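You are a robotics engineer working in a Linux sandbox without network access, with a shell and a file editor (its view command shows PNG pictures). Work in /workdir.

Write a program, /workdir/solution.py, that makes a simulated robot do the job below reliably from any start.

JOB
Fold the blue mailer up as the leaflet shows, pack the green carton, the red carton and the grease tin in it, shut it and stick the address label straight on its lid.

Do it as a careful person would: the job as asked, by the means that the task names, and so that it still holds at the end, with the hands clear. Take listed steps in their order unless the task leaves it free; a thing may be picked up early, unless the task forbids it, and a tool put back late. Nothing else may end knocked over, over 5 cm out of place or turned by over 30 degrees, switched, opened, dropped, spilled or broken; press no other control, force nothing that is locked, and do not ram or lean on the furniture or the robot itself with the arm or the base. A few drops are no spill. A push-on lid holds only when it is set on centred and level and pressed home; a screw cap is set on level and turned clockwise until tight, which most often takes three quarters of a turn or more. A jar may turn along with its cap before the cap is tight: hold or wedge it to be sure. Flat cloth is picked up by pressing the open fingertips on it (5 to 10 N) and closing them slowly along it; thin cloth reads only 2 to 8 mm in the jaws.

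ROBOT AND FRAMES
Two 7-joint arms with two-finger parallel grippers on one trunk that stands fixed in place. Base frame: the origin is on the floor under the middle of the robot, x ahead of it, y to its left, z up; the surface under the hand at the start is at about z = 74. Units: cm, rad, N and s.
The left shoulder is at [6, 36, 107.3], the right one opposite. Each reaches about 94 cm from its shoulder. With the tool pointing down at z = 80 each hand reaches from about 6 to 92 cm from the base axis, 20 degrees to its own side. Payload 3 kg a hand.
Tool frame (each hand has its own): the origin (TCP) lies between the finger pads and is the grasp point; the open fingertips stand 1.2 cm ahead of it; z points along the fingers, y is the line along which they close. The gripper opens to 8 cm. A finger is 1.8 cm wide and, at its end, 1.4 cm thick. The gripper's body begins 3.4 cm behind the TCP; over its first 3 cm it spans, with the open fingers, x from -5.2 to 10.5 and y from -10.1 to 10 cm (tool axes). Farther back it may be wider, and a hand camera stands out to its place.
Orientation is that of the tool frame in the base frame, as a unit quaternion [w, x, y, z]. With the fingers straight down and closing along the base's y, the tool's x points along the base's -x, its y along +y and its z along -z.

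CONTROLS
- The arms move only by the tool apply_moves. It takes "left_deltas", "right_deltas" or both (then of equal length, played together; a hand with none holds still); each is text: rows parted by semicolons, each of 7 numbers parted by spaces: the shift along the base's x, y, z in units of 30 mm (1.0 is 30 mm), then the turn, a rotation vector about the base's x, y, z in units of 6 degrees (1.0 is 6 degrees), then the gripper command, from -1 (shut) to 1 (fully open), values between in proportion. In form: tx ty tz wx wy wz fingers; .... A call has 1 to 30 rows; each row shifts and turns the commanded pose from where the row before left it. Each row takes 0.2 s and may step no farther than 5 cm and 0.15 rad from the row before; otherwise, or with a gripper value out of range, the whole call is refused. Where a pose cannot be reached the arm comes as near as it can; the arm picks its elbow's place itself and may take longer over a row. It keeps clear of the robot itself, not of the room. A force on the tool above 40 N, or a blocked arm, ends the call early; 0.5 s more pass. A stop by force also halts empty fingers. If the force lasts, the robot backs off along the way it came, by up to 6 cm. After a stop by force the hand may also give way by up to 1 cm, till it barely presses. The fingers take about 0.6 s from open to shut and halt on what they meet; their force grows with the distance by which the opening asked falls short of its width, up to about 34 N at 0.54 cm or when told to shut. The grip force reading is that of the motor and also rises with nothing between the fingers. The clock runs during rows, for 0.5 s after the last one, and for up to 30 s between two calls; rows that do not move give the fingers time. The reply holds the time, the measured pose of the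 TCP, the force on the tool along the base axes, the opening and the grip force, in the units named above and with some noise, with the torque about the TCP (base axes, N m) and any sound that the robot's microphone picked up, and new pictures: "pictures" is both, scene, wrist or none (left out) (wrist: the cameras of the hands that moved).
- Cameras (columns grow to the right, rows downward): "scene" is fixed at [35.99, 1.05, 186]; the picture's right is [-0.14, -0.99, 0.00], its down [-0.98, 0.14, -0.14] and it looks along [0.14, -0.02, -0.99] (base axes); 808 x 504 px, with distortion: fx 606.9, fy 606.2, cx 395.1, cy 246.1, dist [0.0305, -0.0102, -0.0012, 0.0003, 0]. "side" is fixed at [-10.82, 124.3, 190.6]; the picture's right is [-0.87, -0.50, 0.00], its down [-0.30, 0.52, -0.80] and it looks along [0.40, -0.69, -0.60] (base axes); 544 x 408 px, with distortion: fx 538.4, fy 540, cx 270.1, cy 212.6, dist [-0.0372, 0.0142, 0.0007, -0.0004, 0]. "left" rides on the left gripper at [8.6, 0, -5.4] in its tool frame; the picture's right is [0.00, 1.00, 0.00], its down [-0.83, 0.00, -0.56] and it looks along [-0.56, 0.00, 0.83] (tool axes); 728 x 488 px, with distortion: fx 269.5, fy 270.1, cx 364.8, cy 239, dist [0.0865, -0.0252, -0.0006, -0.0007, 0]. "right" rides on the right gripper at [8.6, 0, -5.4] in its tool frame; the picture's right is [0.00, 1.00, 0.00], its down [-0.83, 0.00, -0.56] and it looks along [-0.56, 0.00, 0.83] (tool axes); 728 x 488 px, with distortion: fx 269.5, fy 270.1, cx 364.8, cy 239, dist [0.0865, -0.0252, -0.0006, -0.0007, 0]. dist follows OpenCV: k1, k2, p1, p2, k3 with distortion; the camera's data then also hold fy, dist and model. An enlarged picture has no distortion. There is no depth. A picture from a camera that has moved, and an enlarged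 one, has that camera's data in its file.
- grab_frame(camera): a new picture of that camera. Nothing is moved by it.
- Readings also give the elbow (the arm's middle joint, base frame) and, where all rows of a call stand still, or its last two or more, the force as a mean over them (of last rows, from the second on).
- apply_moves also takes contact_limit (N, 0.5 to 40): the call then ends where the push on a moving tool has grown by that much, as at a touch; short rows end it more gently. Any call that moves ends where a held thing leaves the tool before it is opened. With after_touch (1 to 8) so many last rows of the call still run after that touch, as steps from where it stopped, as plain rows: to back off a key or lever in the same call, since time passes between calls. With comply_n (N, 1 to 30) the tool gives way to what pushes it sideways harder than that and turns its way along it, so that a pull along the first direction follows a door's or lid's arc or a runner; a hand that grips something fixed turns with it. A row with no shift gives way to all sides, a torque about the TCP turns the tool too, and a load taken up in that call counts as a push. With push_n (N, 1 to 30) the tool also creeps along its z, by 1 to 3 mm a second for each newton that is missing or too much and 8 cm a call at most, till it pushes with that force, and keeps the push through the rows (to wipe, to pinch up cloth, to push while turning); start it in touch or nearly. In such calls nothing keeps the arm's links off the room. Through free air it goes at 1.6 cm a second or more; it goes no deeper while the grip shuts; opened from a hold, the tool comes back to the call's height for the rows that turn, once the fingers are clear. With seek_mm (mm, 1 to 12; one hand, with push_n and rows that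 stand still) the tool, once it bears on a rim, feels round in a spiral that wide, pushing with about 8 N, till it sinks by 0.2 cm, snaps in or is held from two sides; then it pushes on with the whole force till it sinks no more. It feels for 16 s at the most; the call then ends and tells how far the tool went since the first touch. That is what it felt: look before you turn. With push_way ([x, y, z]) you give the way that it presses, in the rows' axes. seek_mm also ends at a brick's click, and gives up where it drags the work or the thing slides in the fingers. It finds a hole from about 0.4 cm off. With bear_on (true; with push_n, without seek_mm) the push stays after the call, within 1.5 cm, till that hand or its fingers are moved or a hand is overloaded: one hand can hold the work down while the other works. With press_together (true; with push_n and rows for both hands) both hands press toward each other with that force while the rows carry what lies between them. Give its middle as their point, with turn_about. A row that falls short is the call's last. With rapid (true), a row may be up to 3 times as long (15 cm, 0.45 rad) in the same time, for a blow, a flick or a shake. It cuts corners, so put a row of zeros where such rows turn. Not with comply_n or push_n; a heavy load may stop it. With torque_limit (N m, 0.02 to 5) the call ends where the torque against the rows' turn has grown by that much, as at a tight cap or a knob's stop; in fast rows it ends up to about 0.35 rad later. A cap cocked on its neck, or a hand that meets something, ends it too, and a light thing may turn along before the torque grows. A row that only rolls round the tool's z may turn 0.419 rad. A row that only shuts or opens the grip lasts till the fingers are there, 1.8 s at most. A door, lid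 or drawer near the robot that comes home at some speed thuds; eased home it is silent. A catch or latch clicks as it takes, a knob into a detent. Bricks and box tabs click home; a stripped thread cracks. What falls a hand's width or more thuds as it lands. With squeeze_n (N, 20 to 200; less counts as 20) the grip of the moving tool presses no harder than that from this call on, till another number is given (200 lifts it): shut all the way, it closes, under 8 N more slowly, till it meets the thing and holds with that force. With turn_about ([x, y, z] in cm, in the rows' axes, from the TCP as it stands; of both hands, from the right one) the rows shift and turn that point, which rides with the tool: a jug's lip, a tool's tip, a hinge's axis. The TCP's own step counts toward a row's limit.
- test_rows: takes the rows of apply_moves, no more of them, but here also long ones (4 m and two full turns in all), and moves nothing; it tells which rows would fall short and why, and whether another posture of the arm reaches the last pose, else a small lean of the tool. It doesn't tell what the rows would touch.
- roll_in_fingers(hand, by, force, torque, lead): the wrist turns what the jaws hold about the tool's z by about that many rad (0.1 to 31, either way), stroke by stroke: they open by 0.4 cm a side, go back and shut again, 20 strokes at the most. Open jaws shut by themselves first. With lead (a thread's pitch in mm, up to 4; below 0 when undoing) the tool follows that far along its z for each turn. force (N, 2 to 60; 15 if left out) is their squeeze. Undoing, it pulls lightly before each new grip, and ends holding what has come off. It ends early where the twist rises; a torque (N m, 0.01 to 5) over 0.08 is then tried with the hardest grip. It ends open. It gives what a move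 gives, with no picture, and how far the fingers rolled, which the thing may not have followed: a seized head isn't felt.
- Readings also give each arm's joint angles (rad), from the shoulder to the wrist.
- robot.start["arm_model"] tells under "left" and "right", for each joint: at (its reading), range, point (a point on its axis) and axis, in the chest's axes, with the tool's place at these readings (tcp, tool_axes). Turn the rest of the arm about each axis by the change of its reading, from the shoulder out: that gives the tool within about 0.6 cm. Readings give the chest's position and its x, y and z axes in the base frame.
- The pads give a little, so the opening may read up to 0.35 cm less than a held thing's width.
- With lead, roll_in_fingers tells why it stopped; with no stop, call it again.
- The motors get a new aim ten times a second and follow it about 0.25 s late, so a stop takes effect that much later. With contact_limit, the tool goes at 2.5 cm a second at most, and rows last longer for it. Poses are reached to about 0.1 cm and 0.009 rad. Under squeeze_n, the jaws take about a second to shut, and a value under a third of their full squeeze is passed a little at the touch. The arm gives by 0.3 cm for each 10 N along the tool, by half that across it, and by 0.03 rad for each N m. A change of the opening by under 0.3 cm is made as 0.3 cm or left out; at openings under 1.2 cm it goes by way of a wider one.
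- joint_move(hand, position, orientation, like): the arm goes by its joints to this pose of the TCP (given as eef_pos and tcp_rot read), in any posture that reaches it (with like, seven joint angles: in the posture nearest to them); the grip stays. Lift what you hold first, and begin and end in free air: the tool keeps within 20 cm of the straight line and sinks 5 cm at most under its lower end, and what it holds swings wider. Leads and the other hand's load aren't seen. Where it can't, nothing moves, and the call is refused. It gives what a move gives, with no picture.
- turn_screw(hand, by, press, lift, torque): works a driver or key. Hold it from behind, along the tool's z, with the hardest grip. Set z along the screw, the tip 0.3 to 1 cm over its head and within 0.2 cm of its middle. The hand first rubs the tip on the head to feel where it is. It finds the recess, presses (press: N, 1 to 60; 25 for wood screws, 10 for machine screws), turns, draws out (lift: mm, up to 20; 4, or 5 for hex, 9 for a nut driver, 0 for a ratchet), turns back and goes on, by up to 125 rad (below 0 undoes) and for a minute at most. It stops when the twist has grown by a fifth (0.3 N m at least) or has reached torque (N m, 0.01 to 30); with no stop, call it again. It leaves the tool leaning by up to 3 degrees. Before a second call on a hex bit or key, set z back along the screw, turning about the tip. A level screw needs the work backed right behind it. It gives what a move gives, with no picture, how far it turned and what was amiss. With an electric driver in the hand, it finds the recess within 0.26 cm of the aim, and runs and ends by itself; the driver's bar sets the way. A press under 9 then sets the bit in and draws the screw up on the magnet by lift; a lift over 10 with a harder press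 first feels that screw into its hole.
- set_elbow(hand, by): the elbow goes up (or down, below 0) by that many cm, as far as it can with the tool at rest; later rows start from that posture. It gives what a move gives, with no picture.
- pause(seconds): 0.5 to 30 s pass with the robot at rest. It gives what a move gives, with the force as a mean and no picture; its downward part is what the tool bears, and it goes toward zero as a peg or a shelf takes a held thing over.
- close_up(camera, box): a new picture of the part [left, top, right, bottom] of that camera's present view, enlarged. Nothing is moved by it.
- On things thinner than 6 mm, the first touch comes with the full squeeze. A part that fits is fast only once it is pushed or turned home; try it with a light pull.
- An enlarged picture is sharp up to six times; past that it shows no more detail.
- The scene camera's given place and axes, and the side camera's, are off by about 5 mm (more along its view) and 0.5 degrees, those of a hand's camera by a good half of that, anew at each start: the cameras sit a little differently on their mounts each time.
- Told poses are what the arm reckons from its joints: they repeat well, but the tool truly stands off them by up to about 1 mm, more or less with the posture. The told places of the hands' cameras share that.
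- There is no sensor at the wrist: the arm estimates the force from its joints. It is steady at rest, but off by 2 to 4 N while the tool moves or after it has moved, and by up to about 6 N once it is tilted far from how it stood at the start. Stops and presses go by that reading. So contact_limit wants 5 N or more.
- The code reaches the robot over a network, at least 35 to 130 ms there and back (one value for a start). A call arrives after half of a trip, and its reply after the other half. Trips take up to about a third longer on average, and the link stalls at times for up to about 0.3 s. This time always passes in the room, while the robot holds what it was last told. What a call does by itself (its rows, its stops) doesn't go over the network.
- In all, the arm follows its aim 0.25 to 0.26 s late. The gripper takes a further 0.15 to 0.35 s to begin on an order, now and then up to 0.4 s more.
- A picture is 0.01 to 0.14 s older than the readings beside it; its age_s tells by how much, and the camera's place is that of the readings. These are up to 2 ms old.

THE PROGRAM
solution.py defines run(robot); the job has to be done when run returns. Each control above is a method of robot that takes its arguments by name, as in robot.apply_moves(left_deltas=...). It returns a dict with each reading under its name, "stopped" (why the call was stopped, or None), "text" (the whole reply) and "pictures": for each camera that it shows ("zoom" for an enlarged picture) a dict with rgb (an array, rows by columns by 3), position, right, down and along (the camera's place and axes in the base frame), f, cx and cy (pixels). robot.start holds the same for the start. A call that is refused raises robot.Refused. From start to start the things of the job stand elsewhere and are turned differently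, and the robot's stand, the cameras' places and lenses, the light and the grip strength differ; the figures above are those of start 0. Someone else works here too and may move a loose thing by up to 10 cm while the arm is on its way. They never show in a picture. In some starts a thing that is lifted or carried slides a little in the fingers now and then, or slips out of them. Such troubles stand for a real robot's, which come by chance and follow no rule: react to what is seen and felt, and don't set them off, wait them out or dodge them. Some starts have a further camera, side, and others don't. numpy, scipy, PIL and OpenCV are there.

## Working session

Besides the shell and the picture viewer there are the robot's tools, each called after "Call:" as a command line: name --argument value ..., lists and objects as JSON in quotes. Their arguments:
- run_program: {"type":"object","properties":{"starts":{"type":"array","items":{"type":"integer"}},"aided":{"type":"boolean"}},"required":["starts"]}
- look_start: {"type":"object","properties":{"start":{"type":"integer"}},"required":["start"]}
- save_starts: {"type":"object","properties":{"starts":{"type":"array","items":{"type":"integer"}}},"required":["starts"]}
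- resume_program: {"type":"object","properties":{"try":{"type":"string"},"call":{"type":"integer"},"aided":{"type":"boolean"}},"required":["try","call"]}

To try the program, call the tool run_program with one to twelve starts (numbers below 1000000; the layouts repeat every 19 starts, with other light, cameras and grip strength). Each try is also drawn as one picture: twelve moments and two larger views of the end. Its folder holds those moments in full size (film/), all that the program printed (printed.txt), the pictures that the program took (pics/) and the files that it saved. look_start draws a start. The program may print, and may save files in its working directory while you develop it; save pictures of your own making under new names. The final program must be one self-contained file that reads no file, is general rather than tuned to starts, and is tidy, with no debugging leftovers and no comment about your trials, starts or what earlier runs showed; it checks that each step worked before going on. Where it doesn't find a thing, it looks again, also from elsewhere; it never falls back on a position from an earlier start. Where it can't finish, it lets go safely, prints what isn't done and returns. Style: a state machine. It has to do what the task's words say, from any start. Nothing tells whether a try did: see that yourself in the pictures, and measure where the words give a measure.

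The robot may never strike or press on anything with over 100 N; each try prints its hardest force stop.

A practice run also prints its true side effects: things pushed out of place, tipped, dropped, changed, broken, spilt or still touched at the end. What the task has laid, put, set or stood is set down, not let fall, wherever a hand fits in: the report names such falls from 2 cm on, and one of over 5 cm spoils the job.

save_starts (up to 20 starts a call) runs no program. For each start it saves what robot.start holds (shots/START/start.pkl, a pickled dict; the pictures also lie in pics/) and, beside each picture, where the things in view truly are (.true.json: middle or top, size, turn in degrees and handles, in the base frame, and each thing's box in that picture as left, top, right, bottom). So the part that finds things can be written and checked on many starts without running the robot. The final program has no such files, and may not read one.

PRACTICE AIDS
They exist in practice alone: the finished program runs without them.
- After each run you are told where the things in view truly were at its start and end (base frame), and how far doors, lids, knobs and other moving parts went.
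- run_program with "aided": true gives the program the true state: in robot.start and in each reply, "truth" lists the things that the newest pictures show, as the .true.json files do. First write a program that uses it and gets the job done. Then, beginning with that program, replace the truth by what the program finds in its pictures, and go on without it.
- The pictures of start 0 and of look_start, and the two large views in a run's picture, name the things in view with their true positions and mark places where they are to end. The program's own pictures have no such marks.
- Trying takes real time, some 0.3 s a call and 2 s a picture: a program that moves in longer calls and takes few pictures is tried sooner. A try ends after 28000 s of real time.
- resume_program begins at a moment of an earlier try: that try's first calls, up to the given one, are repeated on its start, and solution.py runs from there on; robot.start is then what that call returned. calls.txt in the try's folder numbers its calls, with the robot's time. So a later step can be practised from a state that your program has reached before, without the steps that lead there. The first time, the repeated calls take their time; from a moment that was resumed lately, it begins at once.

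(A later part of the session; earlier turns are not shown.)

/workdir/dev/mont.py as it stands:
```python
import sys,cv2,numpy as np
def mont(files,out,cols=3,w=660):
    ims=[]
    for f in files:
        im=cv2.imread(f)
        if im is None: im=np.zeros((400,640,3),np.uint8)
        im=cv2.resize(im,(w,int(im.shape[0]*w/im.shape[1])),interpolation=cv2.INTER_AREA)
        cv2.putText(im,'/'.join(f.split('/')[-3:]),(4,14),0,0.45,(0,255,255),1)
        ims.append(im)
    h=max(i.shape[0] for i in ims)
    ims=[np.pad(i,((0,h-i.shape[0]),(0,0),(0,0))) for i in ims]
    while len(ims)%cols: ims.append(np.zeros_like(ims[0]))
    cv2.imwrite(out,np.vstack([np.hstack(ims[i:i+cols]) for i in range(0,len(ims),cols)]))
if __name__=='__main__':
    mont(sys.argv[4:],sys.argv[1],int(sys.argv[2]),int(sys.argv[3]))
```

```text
truly, parts that move: blue mailer left inner wall turns from 90 (shut) to 0 (open) degrees: 0 at the start, 0 to 109.6 on the way, 96.9 at the end; blue mailer right outer wall turns from 90 (shut) to 0 (open) degrees: -0 at the start, -0 to 90.4 on the way, 89.7 at the end; blue mailer right wall top turns from 90 (shut) to 0 (open) degrees: 0 at the start, 0 to 98.1 on the way, 81.4 at the end; blue mailer right inner wall turns from 90 (shut) to 0 (open) degrees: 0 at the start, 0 to 105.8 on the way, 97.9 at the end; blue mailer left wall top turns from 90 (shut) to 0 (open) degrees: 0 at the start, -0.5 to 98.3 on the way, 82.4 at the end; blue mailer right back ear turns from 90 (shut) to 0 (open) degrees: 0 at the start, -1.2 to 143.3 on the way, 89.5 at the end; blue mailer right front ear turns from 90 (shut) to 0 (open) degrees: -0 at the start, -25.8 to 132 on the way, 89.5 at the end; blue mailer left back ear turns from 90 (shut) to 0 (open) degrees: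 0 at the start, -2.9 to 139.3 on the way, 89.5 at the end

start 179: the program ran to its end; ended at 760 s after 432 calls; force stops 0; side effects: none; picture: runs/179_start179/film.png
truly, at the start (base frame, cm): blue mailer middle [56.4, 8.1, 74.1], turned -94.0 degrees; green carton middle [58.7, 38.4, 75.6], turned -177.0 degrees; blue mailer inside top [56.8, 8.0, 74.3], turned -94.0 degrees; red carton middle [58.3, 46.2, 75.6], turned -177.0 degrees; grease tin middle [57.9, 53.8, 75.6], turned -177.0 degrees; address label middle [64.0, -29.9, 81.5], turned -85.0 degrees; blue mailer left inner wall middle [58.0, 28.8, 74.1], turned to 0.0 degrees (shut 90.0, open 0.0); blue mailer left front ear middle [48.4, 20.7, 74.1], turned to -0.0 degrees (shut 90.0, open 0.0); blue mailer left wall top middle [57.7, 25.1, 74.1], turned to 0.0 degrees (shut 90.0, open 0.0); order board middle [58.3, 46.4, 74.4], turned -177.0 degrees; blue mailer left outer wall middle [57.4, 21.3, 74.1], turned to -0.0 degrees (shut 90.0, open 0.0); blue mailer right outer wall middle [55.5, -5.2, 74.1], turned to -0.0 degrees (shut 90.0, open 0.0); blue mailer right back ear middle [64.5, -4.6, 74.1], turned to 0.0 degrees (shut 90.0, open 0.0); blue mailer right wall top middle [55.2, -9.0, 74.1], turned to 0.0 degrees (shut 90.0, open 0.0); blue mailer back wall middle [65.5, 7.4, 74.1], turned to -0.0 degrees (shut 90.0, open 0.0); blue mailer right front ear middle [46.6, -3.2, 74.1], turned to -0.0 degrees (shut 90.0, open 0.0)
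truly, at the end (base frame, cm): blue mailer middle [57.1, 0.0, 74.1], turned -89.0 degrees; green carton middle [57.8, -3.0, 75.1], turned -179.0 degrees; blue mailer inside top [57.5, 0.0, 74.3], turned -89.0 degrees; red carton middle [57.6, 2.9, 75.1], turned -179.0 degrees; grease tin middle [57.2, -0.1, 76.7], turned 2.0 degrees; address label middle [57.3, -2.1, 81.0], turned -89.0 degrees; label feeder middle [68.3, -29.5, 77.7], turned -85.0 degrees; order board middle [58.3, 46.4, 74.4], turned -177.0 degrees; blue mailer right wall top middle [57.2, -9.6, 81.1], turned to 82.0 degrees (shut 90.0, open 0.0); blue mailer left wall top middle [57.0, 9.5, 81.1], turned to 81.2 degrees (shut 90.0, open 0.0); teal swim shirt middle [78.7, -52.9, 77.2], its own corners (two of the hem, then the upper outer ends) [[86.6, -52.5, 74.1], [79.4, -53.3, 74.1], [73.8, -43.1, 74.1], [84.2, -60.6, 74.1]], the middle of its top edge [70.3, -50.7, 74.5], 21% lying open; blue mailer right outer wall middle [57.2, -9.9, 77.6], turned to 89.7 degrees (shut 90.0, open 0.0); blue mailer left outer wall middle [57.0, 9.8, 77.6], turned to 89.7 degrees (shut 90.0, open 0.0); blue mailer right inner wall middle [57.2, -9.2, 77.7], turned to 97.4 degrees (shut 90.0, open 0.0); blue mailer right lid wing middle [57.4, -8.6, 78.3], turned to 92.8 degrees (shut 90.0, open 0.0); blue mailer right back ear middle [60.3, -9.5, 77.4], turned to 89.5 degrees (shut 90.0, open 0.0)
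truly, parts that move: blue mailer left inner wall turns from 90 (shut) to 0 (open) degrees: 0 at the start, 0 to 111.7 on the way, 98.1 at the end; blue mailer left front ear turns from 90 (shut) to 0 (open) degrees: -0 at the start, -23.5 to 131.5 on the way, 89.5 at the end; blue mailer left wall top turns from 90 (shut) to 0 (open) degrees: 0 at the start, -0.6 to 98 on the way, 81.2 at the end; blue mailer left outer wall turns from 90 (shut) to 0 (open) degrees: -0 at the start, -0.1 to 90.4 on the way, 89.7 at the end; blue mailer right outer wall turns from 90 (shut) to 0 (open) degrees: -0 at the start, -0 to 90.4 on the way, 89.7 at the end; blue mailer right back ear turns from 90 (shut) to 0 (open) degrees: 0 at the start, -1.2 to 145 on the way, 89.5 at the end; blue mailer right wall top turns from 90 (shut) to 0 (open) degrees: 0 at the start, 0 to 98 on the way, 82 at the end; blue mailer back wall turns from 90 (shut) to 0 (open) degrees: -0 at the start, -0 to 91.1 on the way, 90.9 at the end
place: the red carton has slipped out of the left hand

start 180: the program ran to its end; ended at 744 s after 414 calls; force stops 0; side effects: none; picture: runs/179_start180/film.png
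truly, at the start (base frame, cm): blue mailer middle [46.0, 3.1, 74.1], turned -100.0 degrees; green carton middle [55.3, 35.2, 75.6], turned -85.0 degrees; blue mailer inside top [46.4, 3.0, 74.3], turned -100.0 degrees; red carton middle [47.5, 34.5, 75.6], turned -85.0 degrees; grease tin middle [39.9, 33.9, 75.6], turned -85.0 degrees; address label middle [47.0, -31.1, 81.5], turned -101.0 degrees; blue mailer right outer wall middle [43.8, -10.0, 74.1], turned to -0.0 degrees (shut 90.0, open 0.0); blue mailer right back ear middle [52.8, -10.3, 74.1], turned to 0.0 degrees (shut 90.0, open 0.0); blue mailer right wall top middle [43.1, -13.8, 74.1], turned to 0.0 degrees (shut 90.0, open 0.0); blue mailer back wall middle [55.0, 1.6, 74.1], turned to -0.0 degrees (shut 90.0, open 0.0); blue mailer right inner wall middle [42.5, -17.4, 74.1], turned to 0.0 degrees (shut 90.0, open 0.0); blue mailer right front ear middle [35.1, -7.2, 74.1], turned to -0.0 degrees (shut 90.0, open 0.0); order board middle [47.3, 34.5, 74.4], turned -85.0 degrees; blue mailer right lid wing middle [61.9, -11.0, 74.1], turned to 0.0 degrees (shut 90.0, open 0.0); blue mailer front wall middle [37.0, 4.6, 74.1], turned to 0.0 degrees (shut 90.0, open 0.0); blue mailer lid middle [63.8, 0.1, 74.1], turned to -0.0 degrees (shut 90.0, open 0.0)
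truly, at the end (base frame, cm): blue mailer middle [56.6, -0.1, 74.1], turned -92.0 degrees; green carton middle [57.3, -3.1, 75.1], turned -2.0 degrees; blue mailer inside top [57.0, -0.1, 74.3], turned -92.0 degrees; red carton middle [57.5, 2.8, 75.1], turned -2.0 degrees; grease tin middle [56.4, -0.1, 76.7], turned 93.0 degrees; address label middle [56.7, -2.1, 81.0], turned -91.0 degrees; label feeder middle [51.3, -31.9, 77.7], turned -101.0 degrees; order board middle [47.3, 34.5, 74.4], turned -85.0 degrees; orange towel middle [64.7, 56.0, 75.9], its own corners [[61.8, 51.2, 74.3], [56.1, 59.6, 74.3], [59.7, 60.9, 78.0], [77.1, 47.6, 74.3]], 36% lying open; teal swim shirt middle [68.7, -57.9, 77.2], its own corners (two of the hem, then the upper outer ends) [[76.6, -57.4, 74.1], [69.4, -58.3, 74.1], [63.8, -48.1, 74.1], [74.2, -65.6, 74.1]], the middle of its top edge [60.3, -55.7, 74.5], 21% lying open; blue mailer left wall top middle [56.9, 9.4, 81.1], turned to 81.4 degrees (shut 90.0, open 0.0); blue mailer right wall top middle [56.3, -9.6, 81.1], turned to 81.4 degrees (shut 90.0, open 0.0); blue mailer left outer wall middle [56.9, 9.8, 77.6], turned to 89.7 degrees (shut 90.0, open 0.0); blue mailer right outer wall middle [56.3, -9.9, 77.6], turned to 89.7 degrees (shut 90.0, open 0.0); blue mailer right back ear middle [59.3, -9.7, 77.4], turned to 89.5 degrees (shut 90.0, open 0.0); blue mailer right lid wing middle [56.5, -8.7, 78.3], turned to 91.0 degrees (shut 90.0, open 0.0)
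truly, parts that move: blue mailer right outer wall turns from 90 (shut) to 0 (open) degrees: -0 at the start, -0 to 90.4 on the way, 89.7 at the end; blue mailer right back ear turns from 90 (shut) to 0 (open) degrees: 0 at the start, -1.2 to 145.1 on the way, 89.5 at the end; blue mailer right wall top turns from 90 (shut) to 0 (open) degrees: 0 at the start, -0.1 to 98.8 on the way, 81.4 at the end; blue mailer back wall turns from 90 (shut) to 0 (open) degrees: -0 at the start, -0 to 91.1 on the way, 90.9 at the end; blue mailer right inner wall turns from 90 (shut) to 0 (open) degrees: 0 at the start, -0.1 to 104.8 on the way, 97.9 at the end; blue mailer right front ear turns from 90 (shut) to 0 (open) degrees: -0 at the start, -24.8 to 132.2 on the way, 89.5 at the end; blue mailer right lid wing turns from 90 (shut) to 0 (open) degrees: 0 at the start, 0 to 158.9 on the way, 91 at the end; blue mailer front wall turns from 90 (shut) to 0 (open) degrees: 0 at the start, 0 to 145.5 on the way, 89.4 at the end

start 181: the program ran to its end; ended at 756 s after 412 calls; force stops 0; side effects: none; picture: runs/179_start181/film.png
truly, at the start (base frame, cm): blue mailer middle [56.6, -2.1, 74.1], turned -100.0 degrees; green carton middle [65.3, 30.2, 75.6], turned -90.0 degrees; blue mailer inside top [57.0, -2.2, 74.3], turned -100.0 degrees; red carton middle [57.5, 30.2, 75.6], turned -90.0 degrees; grease tin middle [49.9, 30.3, 75.6], turned -90.0 degrees; address label middle [54.8, -37.3, 81.5], turned -99.0 degrees; blue mailer right back ear middle [63.3, -15.5, 74.1], turned to 0.0 degrees (shut 90.0, open 0.0); blue mailer right lid wing middle [72.4, -16.3, 74.1], turned to 0.0 degrees (shut 90.0, open 0.0); blue mailer back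 wall middle [65.5, -3.7, 74.1], turned to -0.0 degrees (shut 90.0, open 0.0); blue mailer right outer wall middle [54.3, -15.2, 74.1], turned to -0.0 degrees (shut 90.0, open 0.0); blue mailer right wall top middle [53.6, -18.9, 74.1], turned to 0.0 degrees (shut 90.0, open 0.0); order board middle [57.3, 30.2, 74.4], turned -90.0 degrees; blue mailer lid middle [74.3, -5.2, 74.1], turned to -0.0 degrees (shut 90.0, open 0.0); blue mailer right inner wall middle [52.9, -22.6, 74.1], turned to 0.0 degrees (shut 90.0, open 0.0); blue mailer right front ear middle [45.6, -12.4, 74.1], turned to -0.0 degrees (shut 90.0, open 0.0); blue mailer tuck flap middle [82.8, -6.7, 74.1], turned to -0.0 degrees (shut 90.0, open 0.0)
truly, at the end (base frame, cm): blue mailer middle [56.5, 0.0, 74.1], turned -90.0 degrees; green carton middle [57.1, -3.0, 75.1], turned 0.0 degrees; blue mailer inside top [56.9, 0.0, 74.3], turned -90.0 degrees; red carton middle [57.4, 2.9, 75.1], turned -1.0 degrees; grease tin middle [56.7, -0.1, 76.7], turned 89.0 degrees; address label middle [56.6, -2.1, 81.0], turned -91.0 degrees; label feeder middle [59.1, -38.0, 77.7], turned -99.0 degrees; order board middle [57.3, 30.2, 74.4], turned -90.0 degrees; orange towel middle [74.8, 51.0, 75.9], its own corners [[71.8, 46.2, 74.3], [66.2, 54.6, 74.3], [69.7, 55.9, 78.0], [87.1, 42.5, 74.3]], 36% lying open; blue mailer left wall top middle [56.5, 9.5, 81.0], turned to 91.9 degrees (shut 90.0, open 0.0); blue mailer right wall top middle [56.4, -9.6, 81.1], turned to 84.3 degrees (shut 90.0, open 0.0); blue mailer left outer wall middle [56.5, 9.8, 77.6], turned to 89.6 degrees (shut 90.0, open 0.0); blue mailer right outer wall middle [56.4, -9.9, 77.6], turned to 89.6 degrees (shut 90.0, open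 0.0); blue mailer left back ear middle [59.6, 9.5, 77.4], turned to 89.5 degrees (shut 90.0, open 0.0); blue mailer right back ear middle [59.5, -9.6, 77.4], turned to 89.5 degrees (shut 90.0, open 0.0); blue mailer right inner wall middle [56.4, -9.2, 77.7], turned to 95.0 degrees (shut 90.0, open 0.0)
truly, parts that move: blue mailer right back ear turns from 90 (shut) to 0 (open) degrees: 0 at the start, -1.4 to 144 on the way, 89.5 at the end; blue mailer right lid wing turns from 90 (shut) to 0 (open) degrees: 0 at the start, 0 to 159.9 on the way, 93.4 at the end; blue mailer back wall turns from 90 (shut) to 0 (open) degrees: -0 at the start, -0 to 91.1 on the way, 90.9 at the end; blue mailer right outer wall turns from 90 (shut) to 0 (open) degrees: -0 at the start, -0 to 90.4 on the way, 89.6 at the end; blue mailer right wall top turns from 90 (shut) to 0 (open) degrees: 0 at the start, 0 to 96.2 on the way, 84.3 at the end; blue mailer lid turns from 90 (shut) to 0 (open) degrees: -0 at the start, -0.2 to 91.5 on the way, 91.5 at the end; blue mailer right inner wall turns from 90 (shut) to 0 (open) degrees: 0 at the start, 0 to 107.9 on the way, 95 at the end; blue mailer right front ear turns from 90 (shut) to 0 (open) degrees: -0 at the start, -25.6 to 135.3 on the way, 89.5 at the end

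start 182: the program ran to its end; ended at 758 s after 428 calls; force stops 0; side effects: none; picture: runs/179_start182/film.png
truly, at the start (base frame, cm): blue mailer middle [38.0, 4.2, 74.1], turned -73.0 degrees; green carton middle [48.3, 34.0, 75.6], turned -94.0 degrees; blue mailer inside top [38.4, 4.3, 74.3], turned -73.0 degrees; red carton middle [40.5, 34.6, 75.6], turned -94.0 degrees; grease tin middle [32.9, 35.2, 75.6], turned -94.0 degrees; address label middle [47.3, -32.6, 81.5], turned -116.0 degrees; blue mailer right lid wing middle [58.6, -1.2, 74.1], turned to 0.0 degrees (shut 90.0, open 0.0); blue mailer right back ear middle [50.2, -4.6, 74.1], turned to 0.0 degrees (shut 90.0, open 0.0); blue mailer lid middle [55.3, 9.5, 74.1], turned to -0.0 degrees (shut 90.0, open 0.0); blue mailer back wall middle [46.7, 6.9, 74.1], turned to -0.0 degrees (shut 90.0, open 0.0); blue mailer tuck flap middle [63.5, 12.1, 74.1], turned to -0.0 degrees (shut 90.0, open 0.0); blue mailer right outer wall middle [42.0, -8.5, 74.1], turned to -0.0 degrees (shut 90.0, open 0.0); blue mailer right wall top middle [43.1, -12.2, 74.1], turned to 0.0 degrees (shut 90.0, open 0.0); blue mailer right inner wall middle [44.2, -15.7, 74.1], turned to 0.0 degrees (shut 90.0, open 0.0); blue mailer left lid wing middle [51.9, 20.3, 74.1], turned to 0.0 degrees (shut 90.0, open 0.0); order board middle [40.3, 34.6, 74.4], turned -94.0 degrees
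truly, at the end (base frame, cm): blue mailer middle [56.7, 0.5, 74.1], turned -90.0 degrees; green carton middle [57.4, -2.6, 75.1], turned 0.0 degrees; blue mailer inside top [57.1, 0.5, 74.3], turned -90.0 degrees; red carton middle [57.5, 3.3, 75.1], turned 0.0 degrees; grease tin middle [56.7, 0.3, 76.7], turned 142.0 degrees; address label middle [56.9, -1.4, 81.0], turned -89.0 degrees; label feeder middle [51.2, -34.5, 77.7], turned -116.0 degrees; orange towel middle [59.8, 56.0, 75.9], its own corners [[56.8, 51.2, 74.3], [51.2, 59.6, 74.3], [54.7, 60.9, 78.0], [72.1, 47.5, 74.3]], 36% lying open; teal swim shirt middle [63.7, -57.9, 77.2], its own corners (two of the hem, then the upper outer ends) [[71.6, -57.5, 74.1], [64.4, -58.3, 74.1], [58.8, -48.1, 74.1], [69.2, -65.6, 74.1]], the middle of its top edge [55.3, -55.7, 74.5], 21% lying open; order board middle [40.3, 34.6, 74.4], turned -94.0 degrees; blue mailer left wall top middle [56.8, 10.0, 81.0], turned to 92.3 degrees (shut 90.0, open 0.0); blue mailer right wall top middle [56.7, -9.1, 81.1], turned to 89.1 degrees (shut 90.0, open 0.0); blue mailer left outer wall middle [56.8, 10.3, 77.6], turned to 89.6 degrees (shut 90.0, open 0.0); blue mailer left back ear middle [59.9, 10.0, 77.4], turned to 89.5 degrees (shut 90.0, open 0.0); blue mailer left lid wing middle [56.9, 9.0, 78.3], turned to 93.7 degrees (shut 90.0, open 0.0); blue mailer left inner wall middle [56.8, 9.6, 77.6], turned to 87.1 degrees (shut 90.0, open 0.0)
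truly, parts that move: blue mailer right lid wing turns from 90 (shut) to 0 (open) degrees: 0 at the start, 0 to 157.7 on the way, 91.9 at the end; blue mailer right back ear turns from 90 (shut) to 0 (open) degrees: 0 at the start, -1.2 to 143.7 on the way, 89.5 at the end; blue mailer lid turns from 90 (shut) to 0 (open) degrees: -0 at the start, -2.3 to 91.5 on the way, 91.5 at the end; blue mailer back wall turns from 90 (shut) to 0 (open) degrees: -0 at the start, -0 to 91.1 on the way, 90.9 at the end; blue mailer tuck flap turns from 90 (shut) to 0 (open) degrees: -0 at the start, -0 to 118.5 on the way, 88.1 at the end; blue mailer right outer wall turns from 90 (shut) to 0 (open) degrees: -0 at the start, -0 to 90.4 on the way, 89.6 at the end; blue mailer right wall top turns from 90 (shut) to 0 (open) degrees: 0 at the start, 0 to 92.8 on the way, 89.1 at the end; blue mailer right inner wall turns from 90 (shut) to 0 (open) degrees: 0 at the start, 0 to 110.2 on the way, 90.3 at the end
place: the grease tin has slipped out of the left hand

start 183: the program ran to its end; ended at 781 s after 434 calls; force stops 0; side effects: none; picture: runs/179_start183/film.png
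truly, at the start (base frame, cm): blue mailer middle [55.1, -4.8, 74.1], turned -95.0 degrees; green carton middle [49.8, 25.7, 75.6], turned 96.0 degrees; blue mailer inside top [55.5, -4.8, 74.3], turned -95.0 degrees; red carton middle [57.5, 26.5, 75.6], turned 96.0 degrees; grease tin middle [65.1, 27.2, 75.6], turned 96.0 degrees; address label middle [56.4, -44.8, 81.5], turned -79.0 degrees; order board middle [57.7, 26.5, 74.4], turned 96.0 degrees; blue mailer left inner wall middle [56.9, 16.0, 74.1], turned to 0.0 degrees (shut 90.0, open 0.0); blue mailer left wall top middle [56.6, 12.3, 74.1], turned to 0.0 degrees (shut 90.0, open 0.0); blue mailer left outer wall middle [56.2, 8.5, 74.1], turned to -0.0 degrees (shut 90.0, open 0.0); blue mailer left front ear middle [47.2, 8.0, 74.1], turned to -0.0 degrees (shut 90.0, open 0.0); blue mailer right back ear middle [63.0, -17.5, 74.1], turned to 0.0 degrees (shut 90.0, open 0.0); blue mailer right lid wing middle [72.1, -17.5, 74.1], turned to 0.0 degrees (shut 90.0, open 0.0); blue mailer right outer wall middle [53.9, -18.0, 74.1], turned to -0.0 degrees (shut 90.0, open 0.0); blue mailer left back ear middle [65.0, 6.4, 74.1], turned to 0.0 degrees (shut 90.0, open 0.0); blue mailer right wall top middle [53.6, -21.8, 74.1], turned to 0.0 degrees (shut 90.0, open 0.0)
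truly, at the end (base frame, cm): blue mailer middle [57.4, -2.6, 74.1], turned -89.0 degrees; green carton middle [58.1, -5.5, 75.1], turned -179.0 degrees; blue mailer inside top [57.8, -2.6, 74.3], turned -89.0 degrees; red carton middle [58.1, 0.3, 75.1], turned -179.0 degrees; grease tin middle [57.2, -2.6, 76.7], turned -41.0 degrees; address label middle [57.6, -4.6, 81.0], turned -89.0 degrees; label feeder middle [60.6, -43.9, 77.7], turned -79.0 degrees; order board middle [57.7, 26.5, 74.4], turned 96.0 degrees; orange towel middle [74.7, 46.0, 75.9], its own corners [[71.8, 41.2, 74.3], [66.1, 49.6, 74.3], [69.7, 50.9, 78.0], [87.1, 37.6, 74.3]], 36% lying open; blue mailer right wall top middle [57.6, -12.1, 81.1], turned to 82.6 degrees (shut 90.0, open 0.0); blue mailer right outer wall middle [57.6, -12.4, 77.6], turned to 89.6 degrees (shut 90.0, open 0.0); blue mailer right lid wing middle [57.7, -11.2, 78.3], turned to 92.0 degrees (shut 90.0, open 0.0); blue mailer right inner wall middle [57.6, -11.7, 77.7], turned to 96.8 degrees (shut 90.0, open 0.0); blue mailer right front ear middle [54.4, -12.1, 77.5], turned to 89.5 degrees (shut 90.0, open 0.0); blue mailer right back ear middle [60.7, -12.0, 77.4], turned to 89.5 degrees (shut 90.0, open 0.0); blue mailer left wall top middle [57.2, 6.9, 81.1], turned to 84.5 degrees (shut 90.0, open 0.0)
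truly, parts that move: blue mailer left inner wall turns from 90 (shut) to 0 (open) degrees: 0 at the start, 0 to 107.4 on the way, 94.9 at the end; blue mailer left wall top turns from 90 (shut) to 0 (open) degrees: 0 at the start, -0.5 to 98.4 on the way, 84.5 at the end; blue mailer left outer wall turns from 90 (shut) to 0 (open) degrees: -0 at the start, -0 to 90.4 on the way, 89.6 at the end; blue mailer left front ear turns from 90 (shut) to 0 (open) degrees: -0 at the start, -27.9 to 133.9 on the way, 89.5 at the end; blue mailer right back ear turns from 90 (shut) to 0 (open) degrees: 0 at the start, -1.2 to 143.7 on the way, 89.5 at the end; blue mailer right lid wing turns from 90 (shut) to 0 (open) degrees: 0 at the start, 0 to 157.5 on the way, 92 at the end; blue mailer right outer wall turns from 90 (shut) to 0 (open) degrees: -0 at the start, -0 to 90.4 on the way, 89.6 at the end; blue mailer left back ear turns from 90 (shut) to 0 (open) degrees: 0 at the start, -2.9 to 140.7 on the way, 89.5 at the end
place: the grease tin has slipped out of the left hand

start 184: the program ran to its end; ended at 734 s after 407 calls; force stops 0; side effects: none; picture: runs/179_start184/film.png
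truly, at the start (base frame, cm): blue mailer middle [52.3, -2.0, 74.1], turned -116.0 degrees; green carton middle [54.5, 28.7, 75.6], turned 83.0 degrees; blue mailer inside top [52.7, -2.2, 74.3], turned -116.0 degrees; red carton middle [62.3, 27.8, 75.6], turned 83.0 degrees; grease tin middle [69.8, 27.0, 75.6], turned 83.0 degrees; address label middle [54.0, -44.9, 81.5], turned -76.0 degrees; blue mailer right lid wing middle [63.7, -20.0, 74.1], turned to 0.0 degrees (shut 90.0, open 0.0); blue mailer right back ear middle [55.2, -16.7, 74.1], turned to 0.0 degrees (shut 90.0, open 0.0); blue mailer lid middle [68.6, -9.9, 74.1], turned to -0.0 degrees (shut 90.0, open 0.0); blue mailer back wall middle [60.5, -6.0, 74.1], turned to -0.0 degrees (shut 90.0, open 0.0); blue mailer tuck flap middle [76.3, -13.6, 74.1], turned to -0.0 degrees (shut 90.0, open 0.0); order board middle [62.5, 27.8, 74.4], turned 83.0 degrees; blue mailer right outer wall middle [46.5, -14.0, 74.1], turned to -0.0 degrees (shut 90.0, open 0.0); blue mailer right wall top middle [44.9, -17.4, 74.1], turned to 0.0 degrees (shut 90.0, open 0.0); blue mailer left front ear middle [49.4, 12.7, 74.1], turned to -0.0 degrees (shut 90.0, open 0.0); blue mailer right inner wall middle [43.3, -20.8, 74.1], turned to 0.0 degrees (shut 90.0, open 0.0)
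truly, at the end (base frame, cm): blue mailer middle [57.1, -0.6, 74.1], turned -89.0 degrees; green carton middle [57.8, -3.6, 75.1], turned -179.0 degrees; blue mailer inside top [57.5, -0.6, 74.3], turned -89.0 degrees; red carton middle [57.7, 2.4, 75.1], turned -179.0 degrees; grease tin middle [56.9, -0.7, 76.7], turned -89.0 degrees; address label middle [57.3, -2.5, 81.0], turned -88.0 degrees; label feeder middle [58.2, -43.8, 77.7], turned -75.0 degrees; order board middle [62.5, 27.8, 74.4], turned 83.0 degrees; orange towel middle [74.8, 46.0, 75.9], its own corners [[71.8, 41.2, 74.3], [66.2, 49.6, 74.3], [69.7, 50.9, 78.0], [87.1, 37.5, 74.3]], 36% lying open; blue mailer right wall top middle [57.3, -10.1, 81.1], turned to 87.2 degrees (shut 90.0, open 0.0); blue mailer left wall top middle [56.8, 9.0, 81.1], turned to 81.9 degrees (shut 90.0, open 0.0); blue mailer right outer wall middle [57.3, -10.4, 77.6], turned to 89.6 degrees (shut 90.0, open 0.0); blue mailer right lid wing middle [57.5, -9.1, 78.3], turned to 92.7 degrees (shut 90.0, open 0.0); blue mailer right inner wall middle [57.3, -9.7, 77.7], turned to 92.2 degrees (shut 90.0, open 0.0); blue mailer right front ear middle [54.2, -10.2, 77.5], turned to 89.5 degrees (shut 90.0, open 0.0); blue mailer right back ear middle [60.4, -10.0, 77.4], turned to 89.5 degrees (shut 90.0, open 0.0)
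truly, parts that move: blue mailer right lid wing turns from 90 (shut) to 0 (open) degrees: 0 at the start, 0 to 158.7 on the way, 92.7 at the end; blue mailer right back ear turns from 90 (shut) to 0 (open) degrees: 0 at the start, -1.2 to 144.4 on the way, 89.5 at the end; blue mailer lid turns from 90 (shut) to 0 (open) degrees: -0 at the start, -1.7 to 91.5 on the way, 91.5 at the end; blue mailer back wall turns from 90 (shut) to 0 (open) degrees: -0 at the start, -0 to 91.1 on the way, 90.9 at the end; blue mailer tuck flap turns from 90 (shut) to 0 (open) degrees: -0 at the start, -0 to 117.1 on the way, 88.1 at the end; blue mailer right outer wall turns from 90 (shut) to 0 (open) degrees: -0 at the start, -0 to 90.3 on the way, 89.6 at the end; blue mailer right wall top turns from 90 (shut) to 0 (open) degrees: 0 at the start, -0.1 to 98 on the way, 87.2 at the end; blue mailer left front ear turns from 90 (shut) to 0 (open) degrees: -0 at the start, -24 to 131.8 on the way, 89.5 at the end

start 191: the program ran to its end; ended at 747 s after 412 calls; force stops 0; side effects: none; picture: runs/179_start191/film.png
truly, at the start (base frame, cm): blue mailer middle [43.3, -1.0, 74.1], turned -92.0 degrees; green carton middle [49.1, 29.9, 75.6], turned -87.0 degrees; blue mailer inside top [43.7, -1.1, 74.3], turned -92.0 degrees; red carton middle [41.3, 29.5, 75.6], turned -87.0 degrees; grease tin middle [33.7, 29.2, 75.6], turned -87.0 degrees; address label middle [39.4, -39.9, 81.5], turned -73.0 degrees; blue mailer right lid wing middle [60.9, -13.1, 74.1], turned to 0.0 degrees (shut 90.0, open 0.0); mailer leaflet middle [88.8, -7.0, 87.3], turned -79.0 degrees; blue mailer tuck flap middle [69.9, -2.2, 74.1], turned to -0.0 degrees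 (shut 90.0, open 0.0); blue mailer lid middle [61.3, -1.8, 74.1], turned to -0.0 degrees (shut 90.0, open 0.0); blue mailer right back ear middle [51.8, -13.4, 74.1], turned to 0.0 degrees (shut 90.0, open 0.0); order board middle [41.1, 29.5, 74.4], turned -87.0 degrees; orange towel middle [59.8, 51.0, 75.9], its own corners [[56.8, 46.2, 74.3], [51.2, 54.6, 74.3], [54.7, 55.9, 78.0], [72.1, 42.5, 74.3]], 36% lying open; blue mailer back wall middle [52.4, -1.4, 74.1], turned to -0.0 degrees (shut 90.0, open 0.0); blue mailer left inner wall middle [44.2, 19.7, 74.1], turned to 0.0 degrees (shut 90.0, open 0.0); blue mailer right outer wall middle [42.7, -14.3, 74.1], turned to -0.0 degrees (shut 90.0, open 0.0)
truly, at the end (base frame, cm): blue mailer middle [55.5, -0.3, 74.1], turned -94.0 degrees; green carton middle [56.0, -3.2, 75.1], turned -4.0 degrees; blue mailer inside top [55.9, -0.3, 74.3], turned -94.0 degrees; red carton middle [56.4, 2.7, 75.1], turned -4.0 degrees; grease tin middle [55.4, -0.4, 76.7], turned 89.0 degrees; address label middle [55.6, -2.4, 81.0], turned -94.0 degrees; label feeder middle [43.5, -38.6, 77.7], turned -73.0 degrees; orange towel middle [59.8, 51.0, 75.9], its own corners [[56.8, 46.2, 74.3], [51.2, 54.6, 74.3], [54.7, 55.9, 78.0], [72.1, 42.5, 74.3]], 36% lying open; order board middle [41.1, 29.6, 74.4], turned -87.0 degrees; blue mailer right wall top middle [54.9, -9.8, 81.1], turned to 82.3 degrees (shut 90.0, open 0.0); blue mailer left wall top middle [56.1, 9.2, 81.1], turned to 85.9 degrees (shut 90.0, open 0.0); teal swim shirt middle [63.7, -62.9, 77.2], its own corners (two of the hem, then the upper outer ends) [[71.6, -62.5, 74.1], [64.4, -63.3, 74.1], [58.8, -53.1, 74.1], [69.2, -70.6, 74.1]], the middle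 of its top edge [55.3, -60.7, 74.5], 21% lying open; blue mailer right outer wall middle [54.9, -10.1, 77.6], turned to 89.6 degrees (shut 90.0, open 0.0); blue mailer right back ear middle [58.0, -10.0, 77.4], turned to 89.5 degrees (shut 90.0, open 0.0); blue mailer right lid wing middle [55.1, -9.0, 78.3], turned to 90.7 degrees (shut 90.0, open 0.0); blue mailer left outer wall middle [56.1, 9.5, 77.6], turned to 89.6 degrees (shut 90.0, open 0.0)
truly, parts that move: blue mailer right lid wing turns from 90 (shut) to 0 (open) degrees: 0 at the start, 0 to 159 on the way, 90.7 at the end; blue mailer tuck flap turns from 90 (shut) to 0 (open) degrees: -0 at the start, -0 to 117.9 on the way, 88.1 at the end; blue mailer lid turns from 90 (shut) to 0 (open) degrees: -0 at the start, -2.1 to 91.5 on the way, 91.5 at the end; blue mailer right back ear turns from 90 (shut) to 0 (open) degrees: 0 at the start, -1.2 to 143.3 on the way, 89.5 at the end; blue mailer back wall turns from 90 (shut) to 0 (open) degrees: -0 at the start, -0 to 91.1 on the way, 90.9 at the end; blue mailer left inner wall turns from 90 (shut) to 0 (open) degrees: 0 at the start, 0 to 107.1 on the way, 93.5 at the end; blue mailer right outer wall turns from 90 (shut) to 0 (open) degrees: -0 at the start, -0 to 90.3 on the way, 89.6 at the end; blue mailer right inner wall turns from 90 (shut) to 0 (open) degrees: 0 at the start, 0 to 106.2 on the way, 97 at the end
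```

```bash
cd /workdir; fs=""; for s in 176 177 178 179 180 181 182 183 184 191; do fs="$fs $(ls runs/179_start$s/pics/*_zoom.png | tail -1)"; done; python3 dev/mont.py v/m1.png 5 300 $fs; cmp solution.py dev/final10.py && cmp solution.py runs/179_start191/solution.py && echo same; grep -n "log(\|open(\|print(\|truth" solution.py | cut -c1-110
```

```text
same
484:        red, green, blue = cv2.split(np.log(cv2.GaussianBlur(self.rgb, (0, 0), 0.6) + 8))
820:            return np.log(sample(view.rgb, pixels).min(-1) + 8).mean(0).reshape(6, -1).mean(1)
1417:                print(f'{state}: {trouble}')
2102:            print('Not done:', ', '.join(job.to_do))
```

View /workdir/v/m1.png

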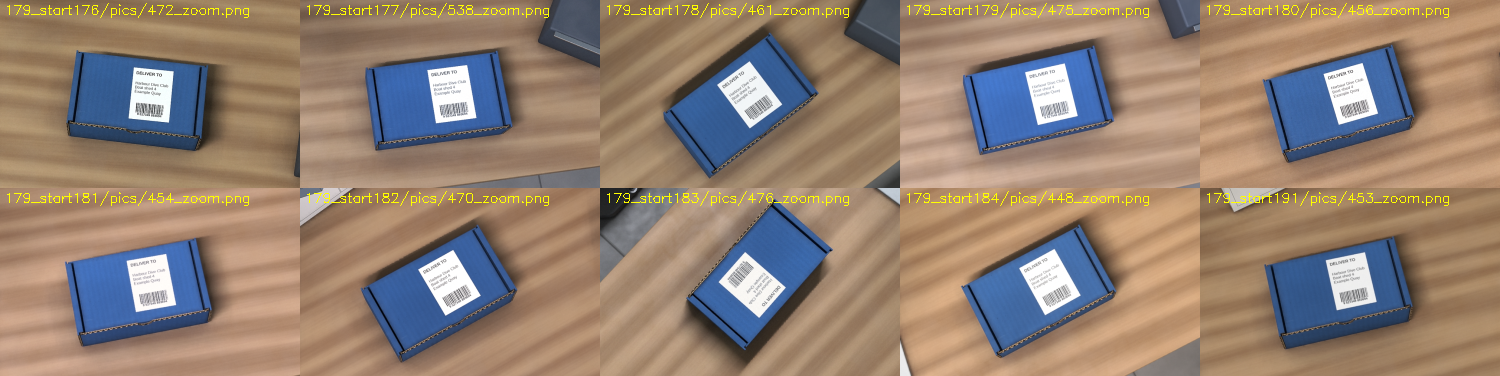

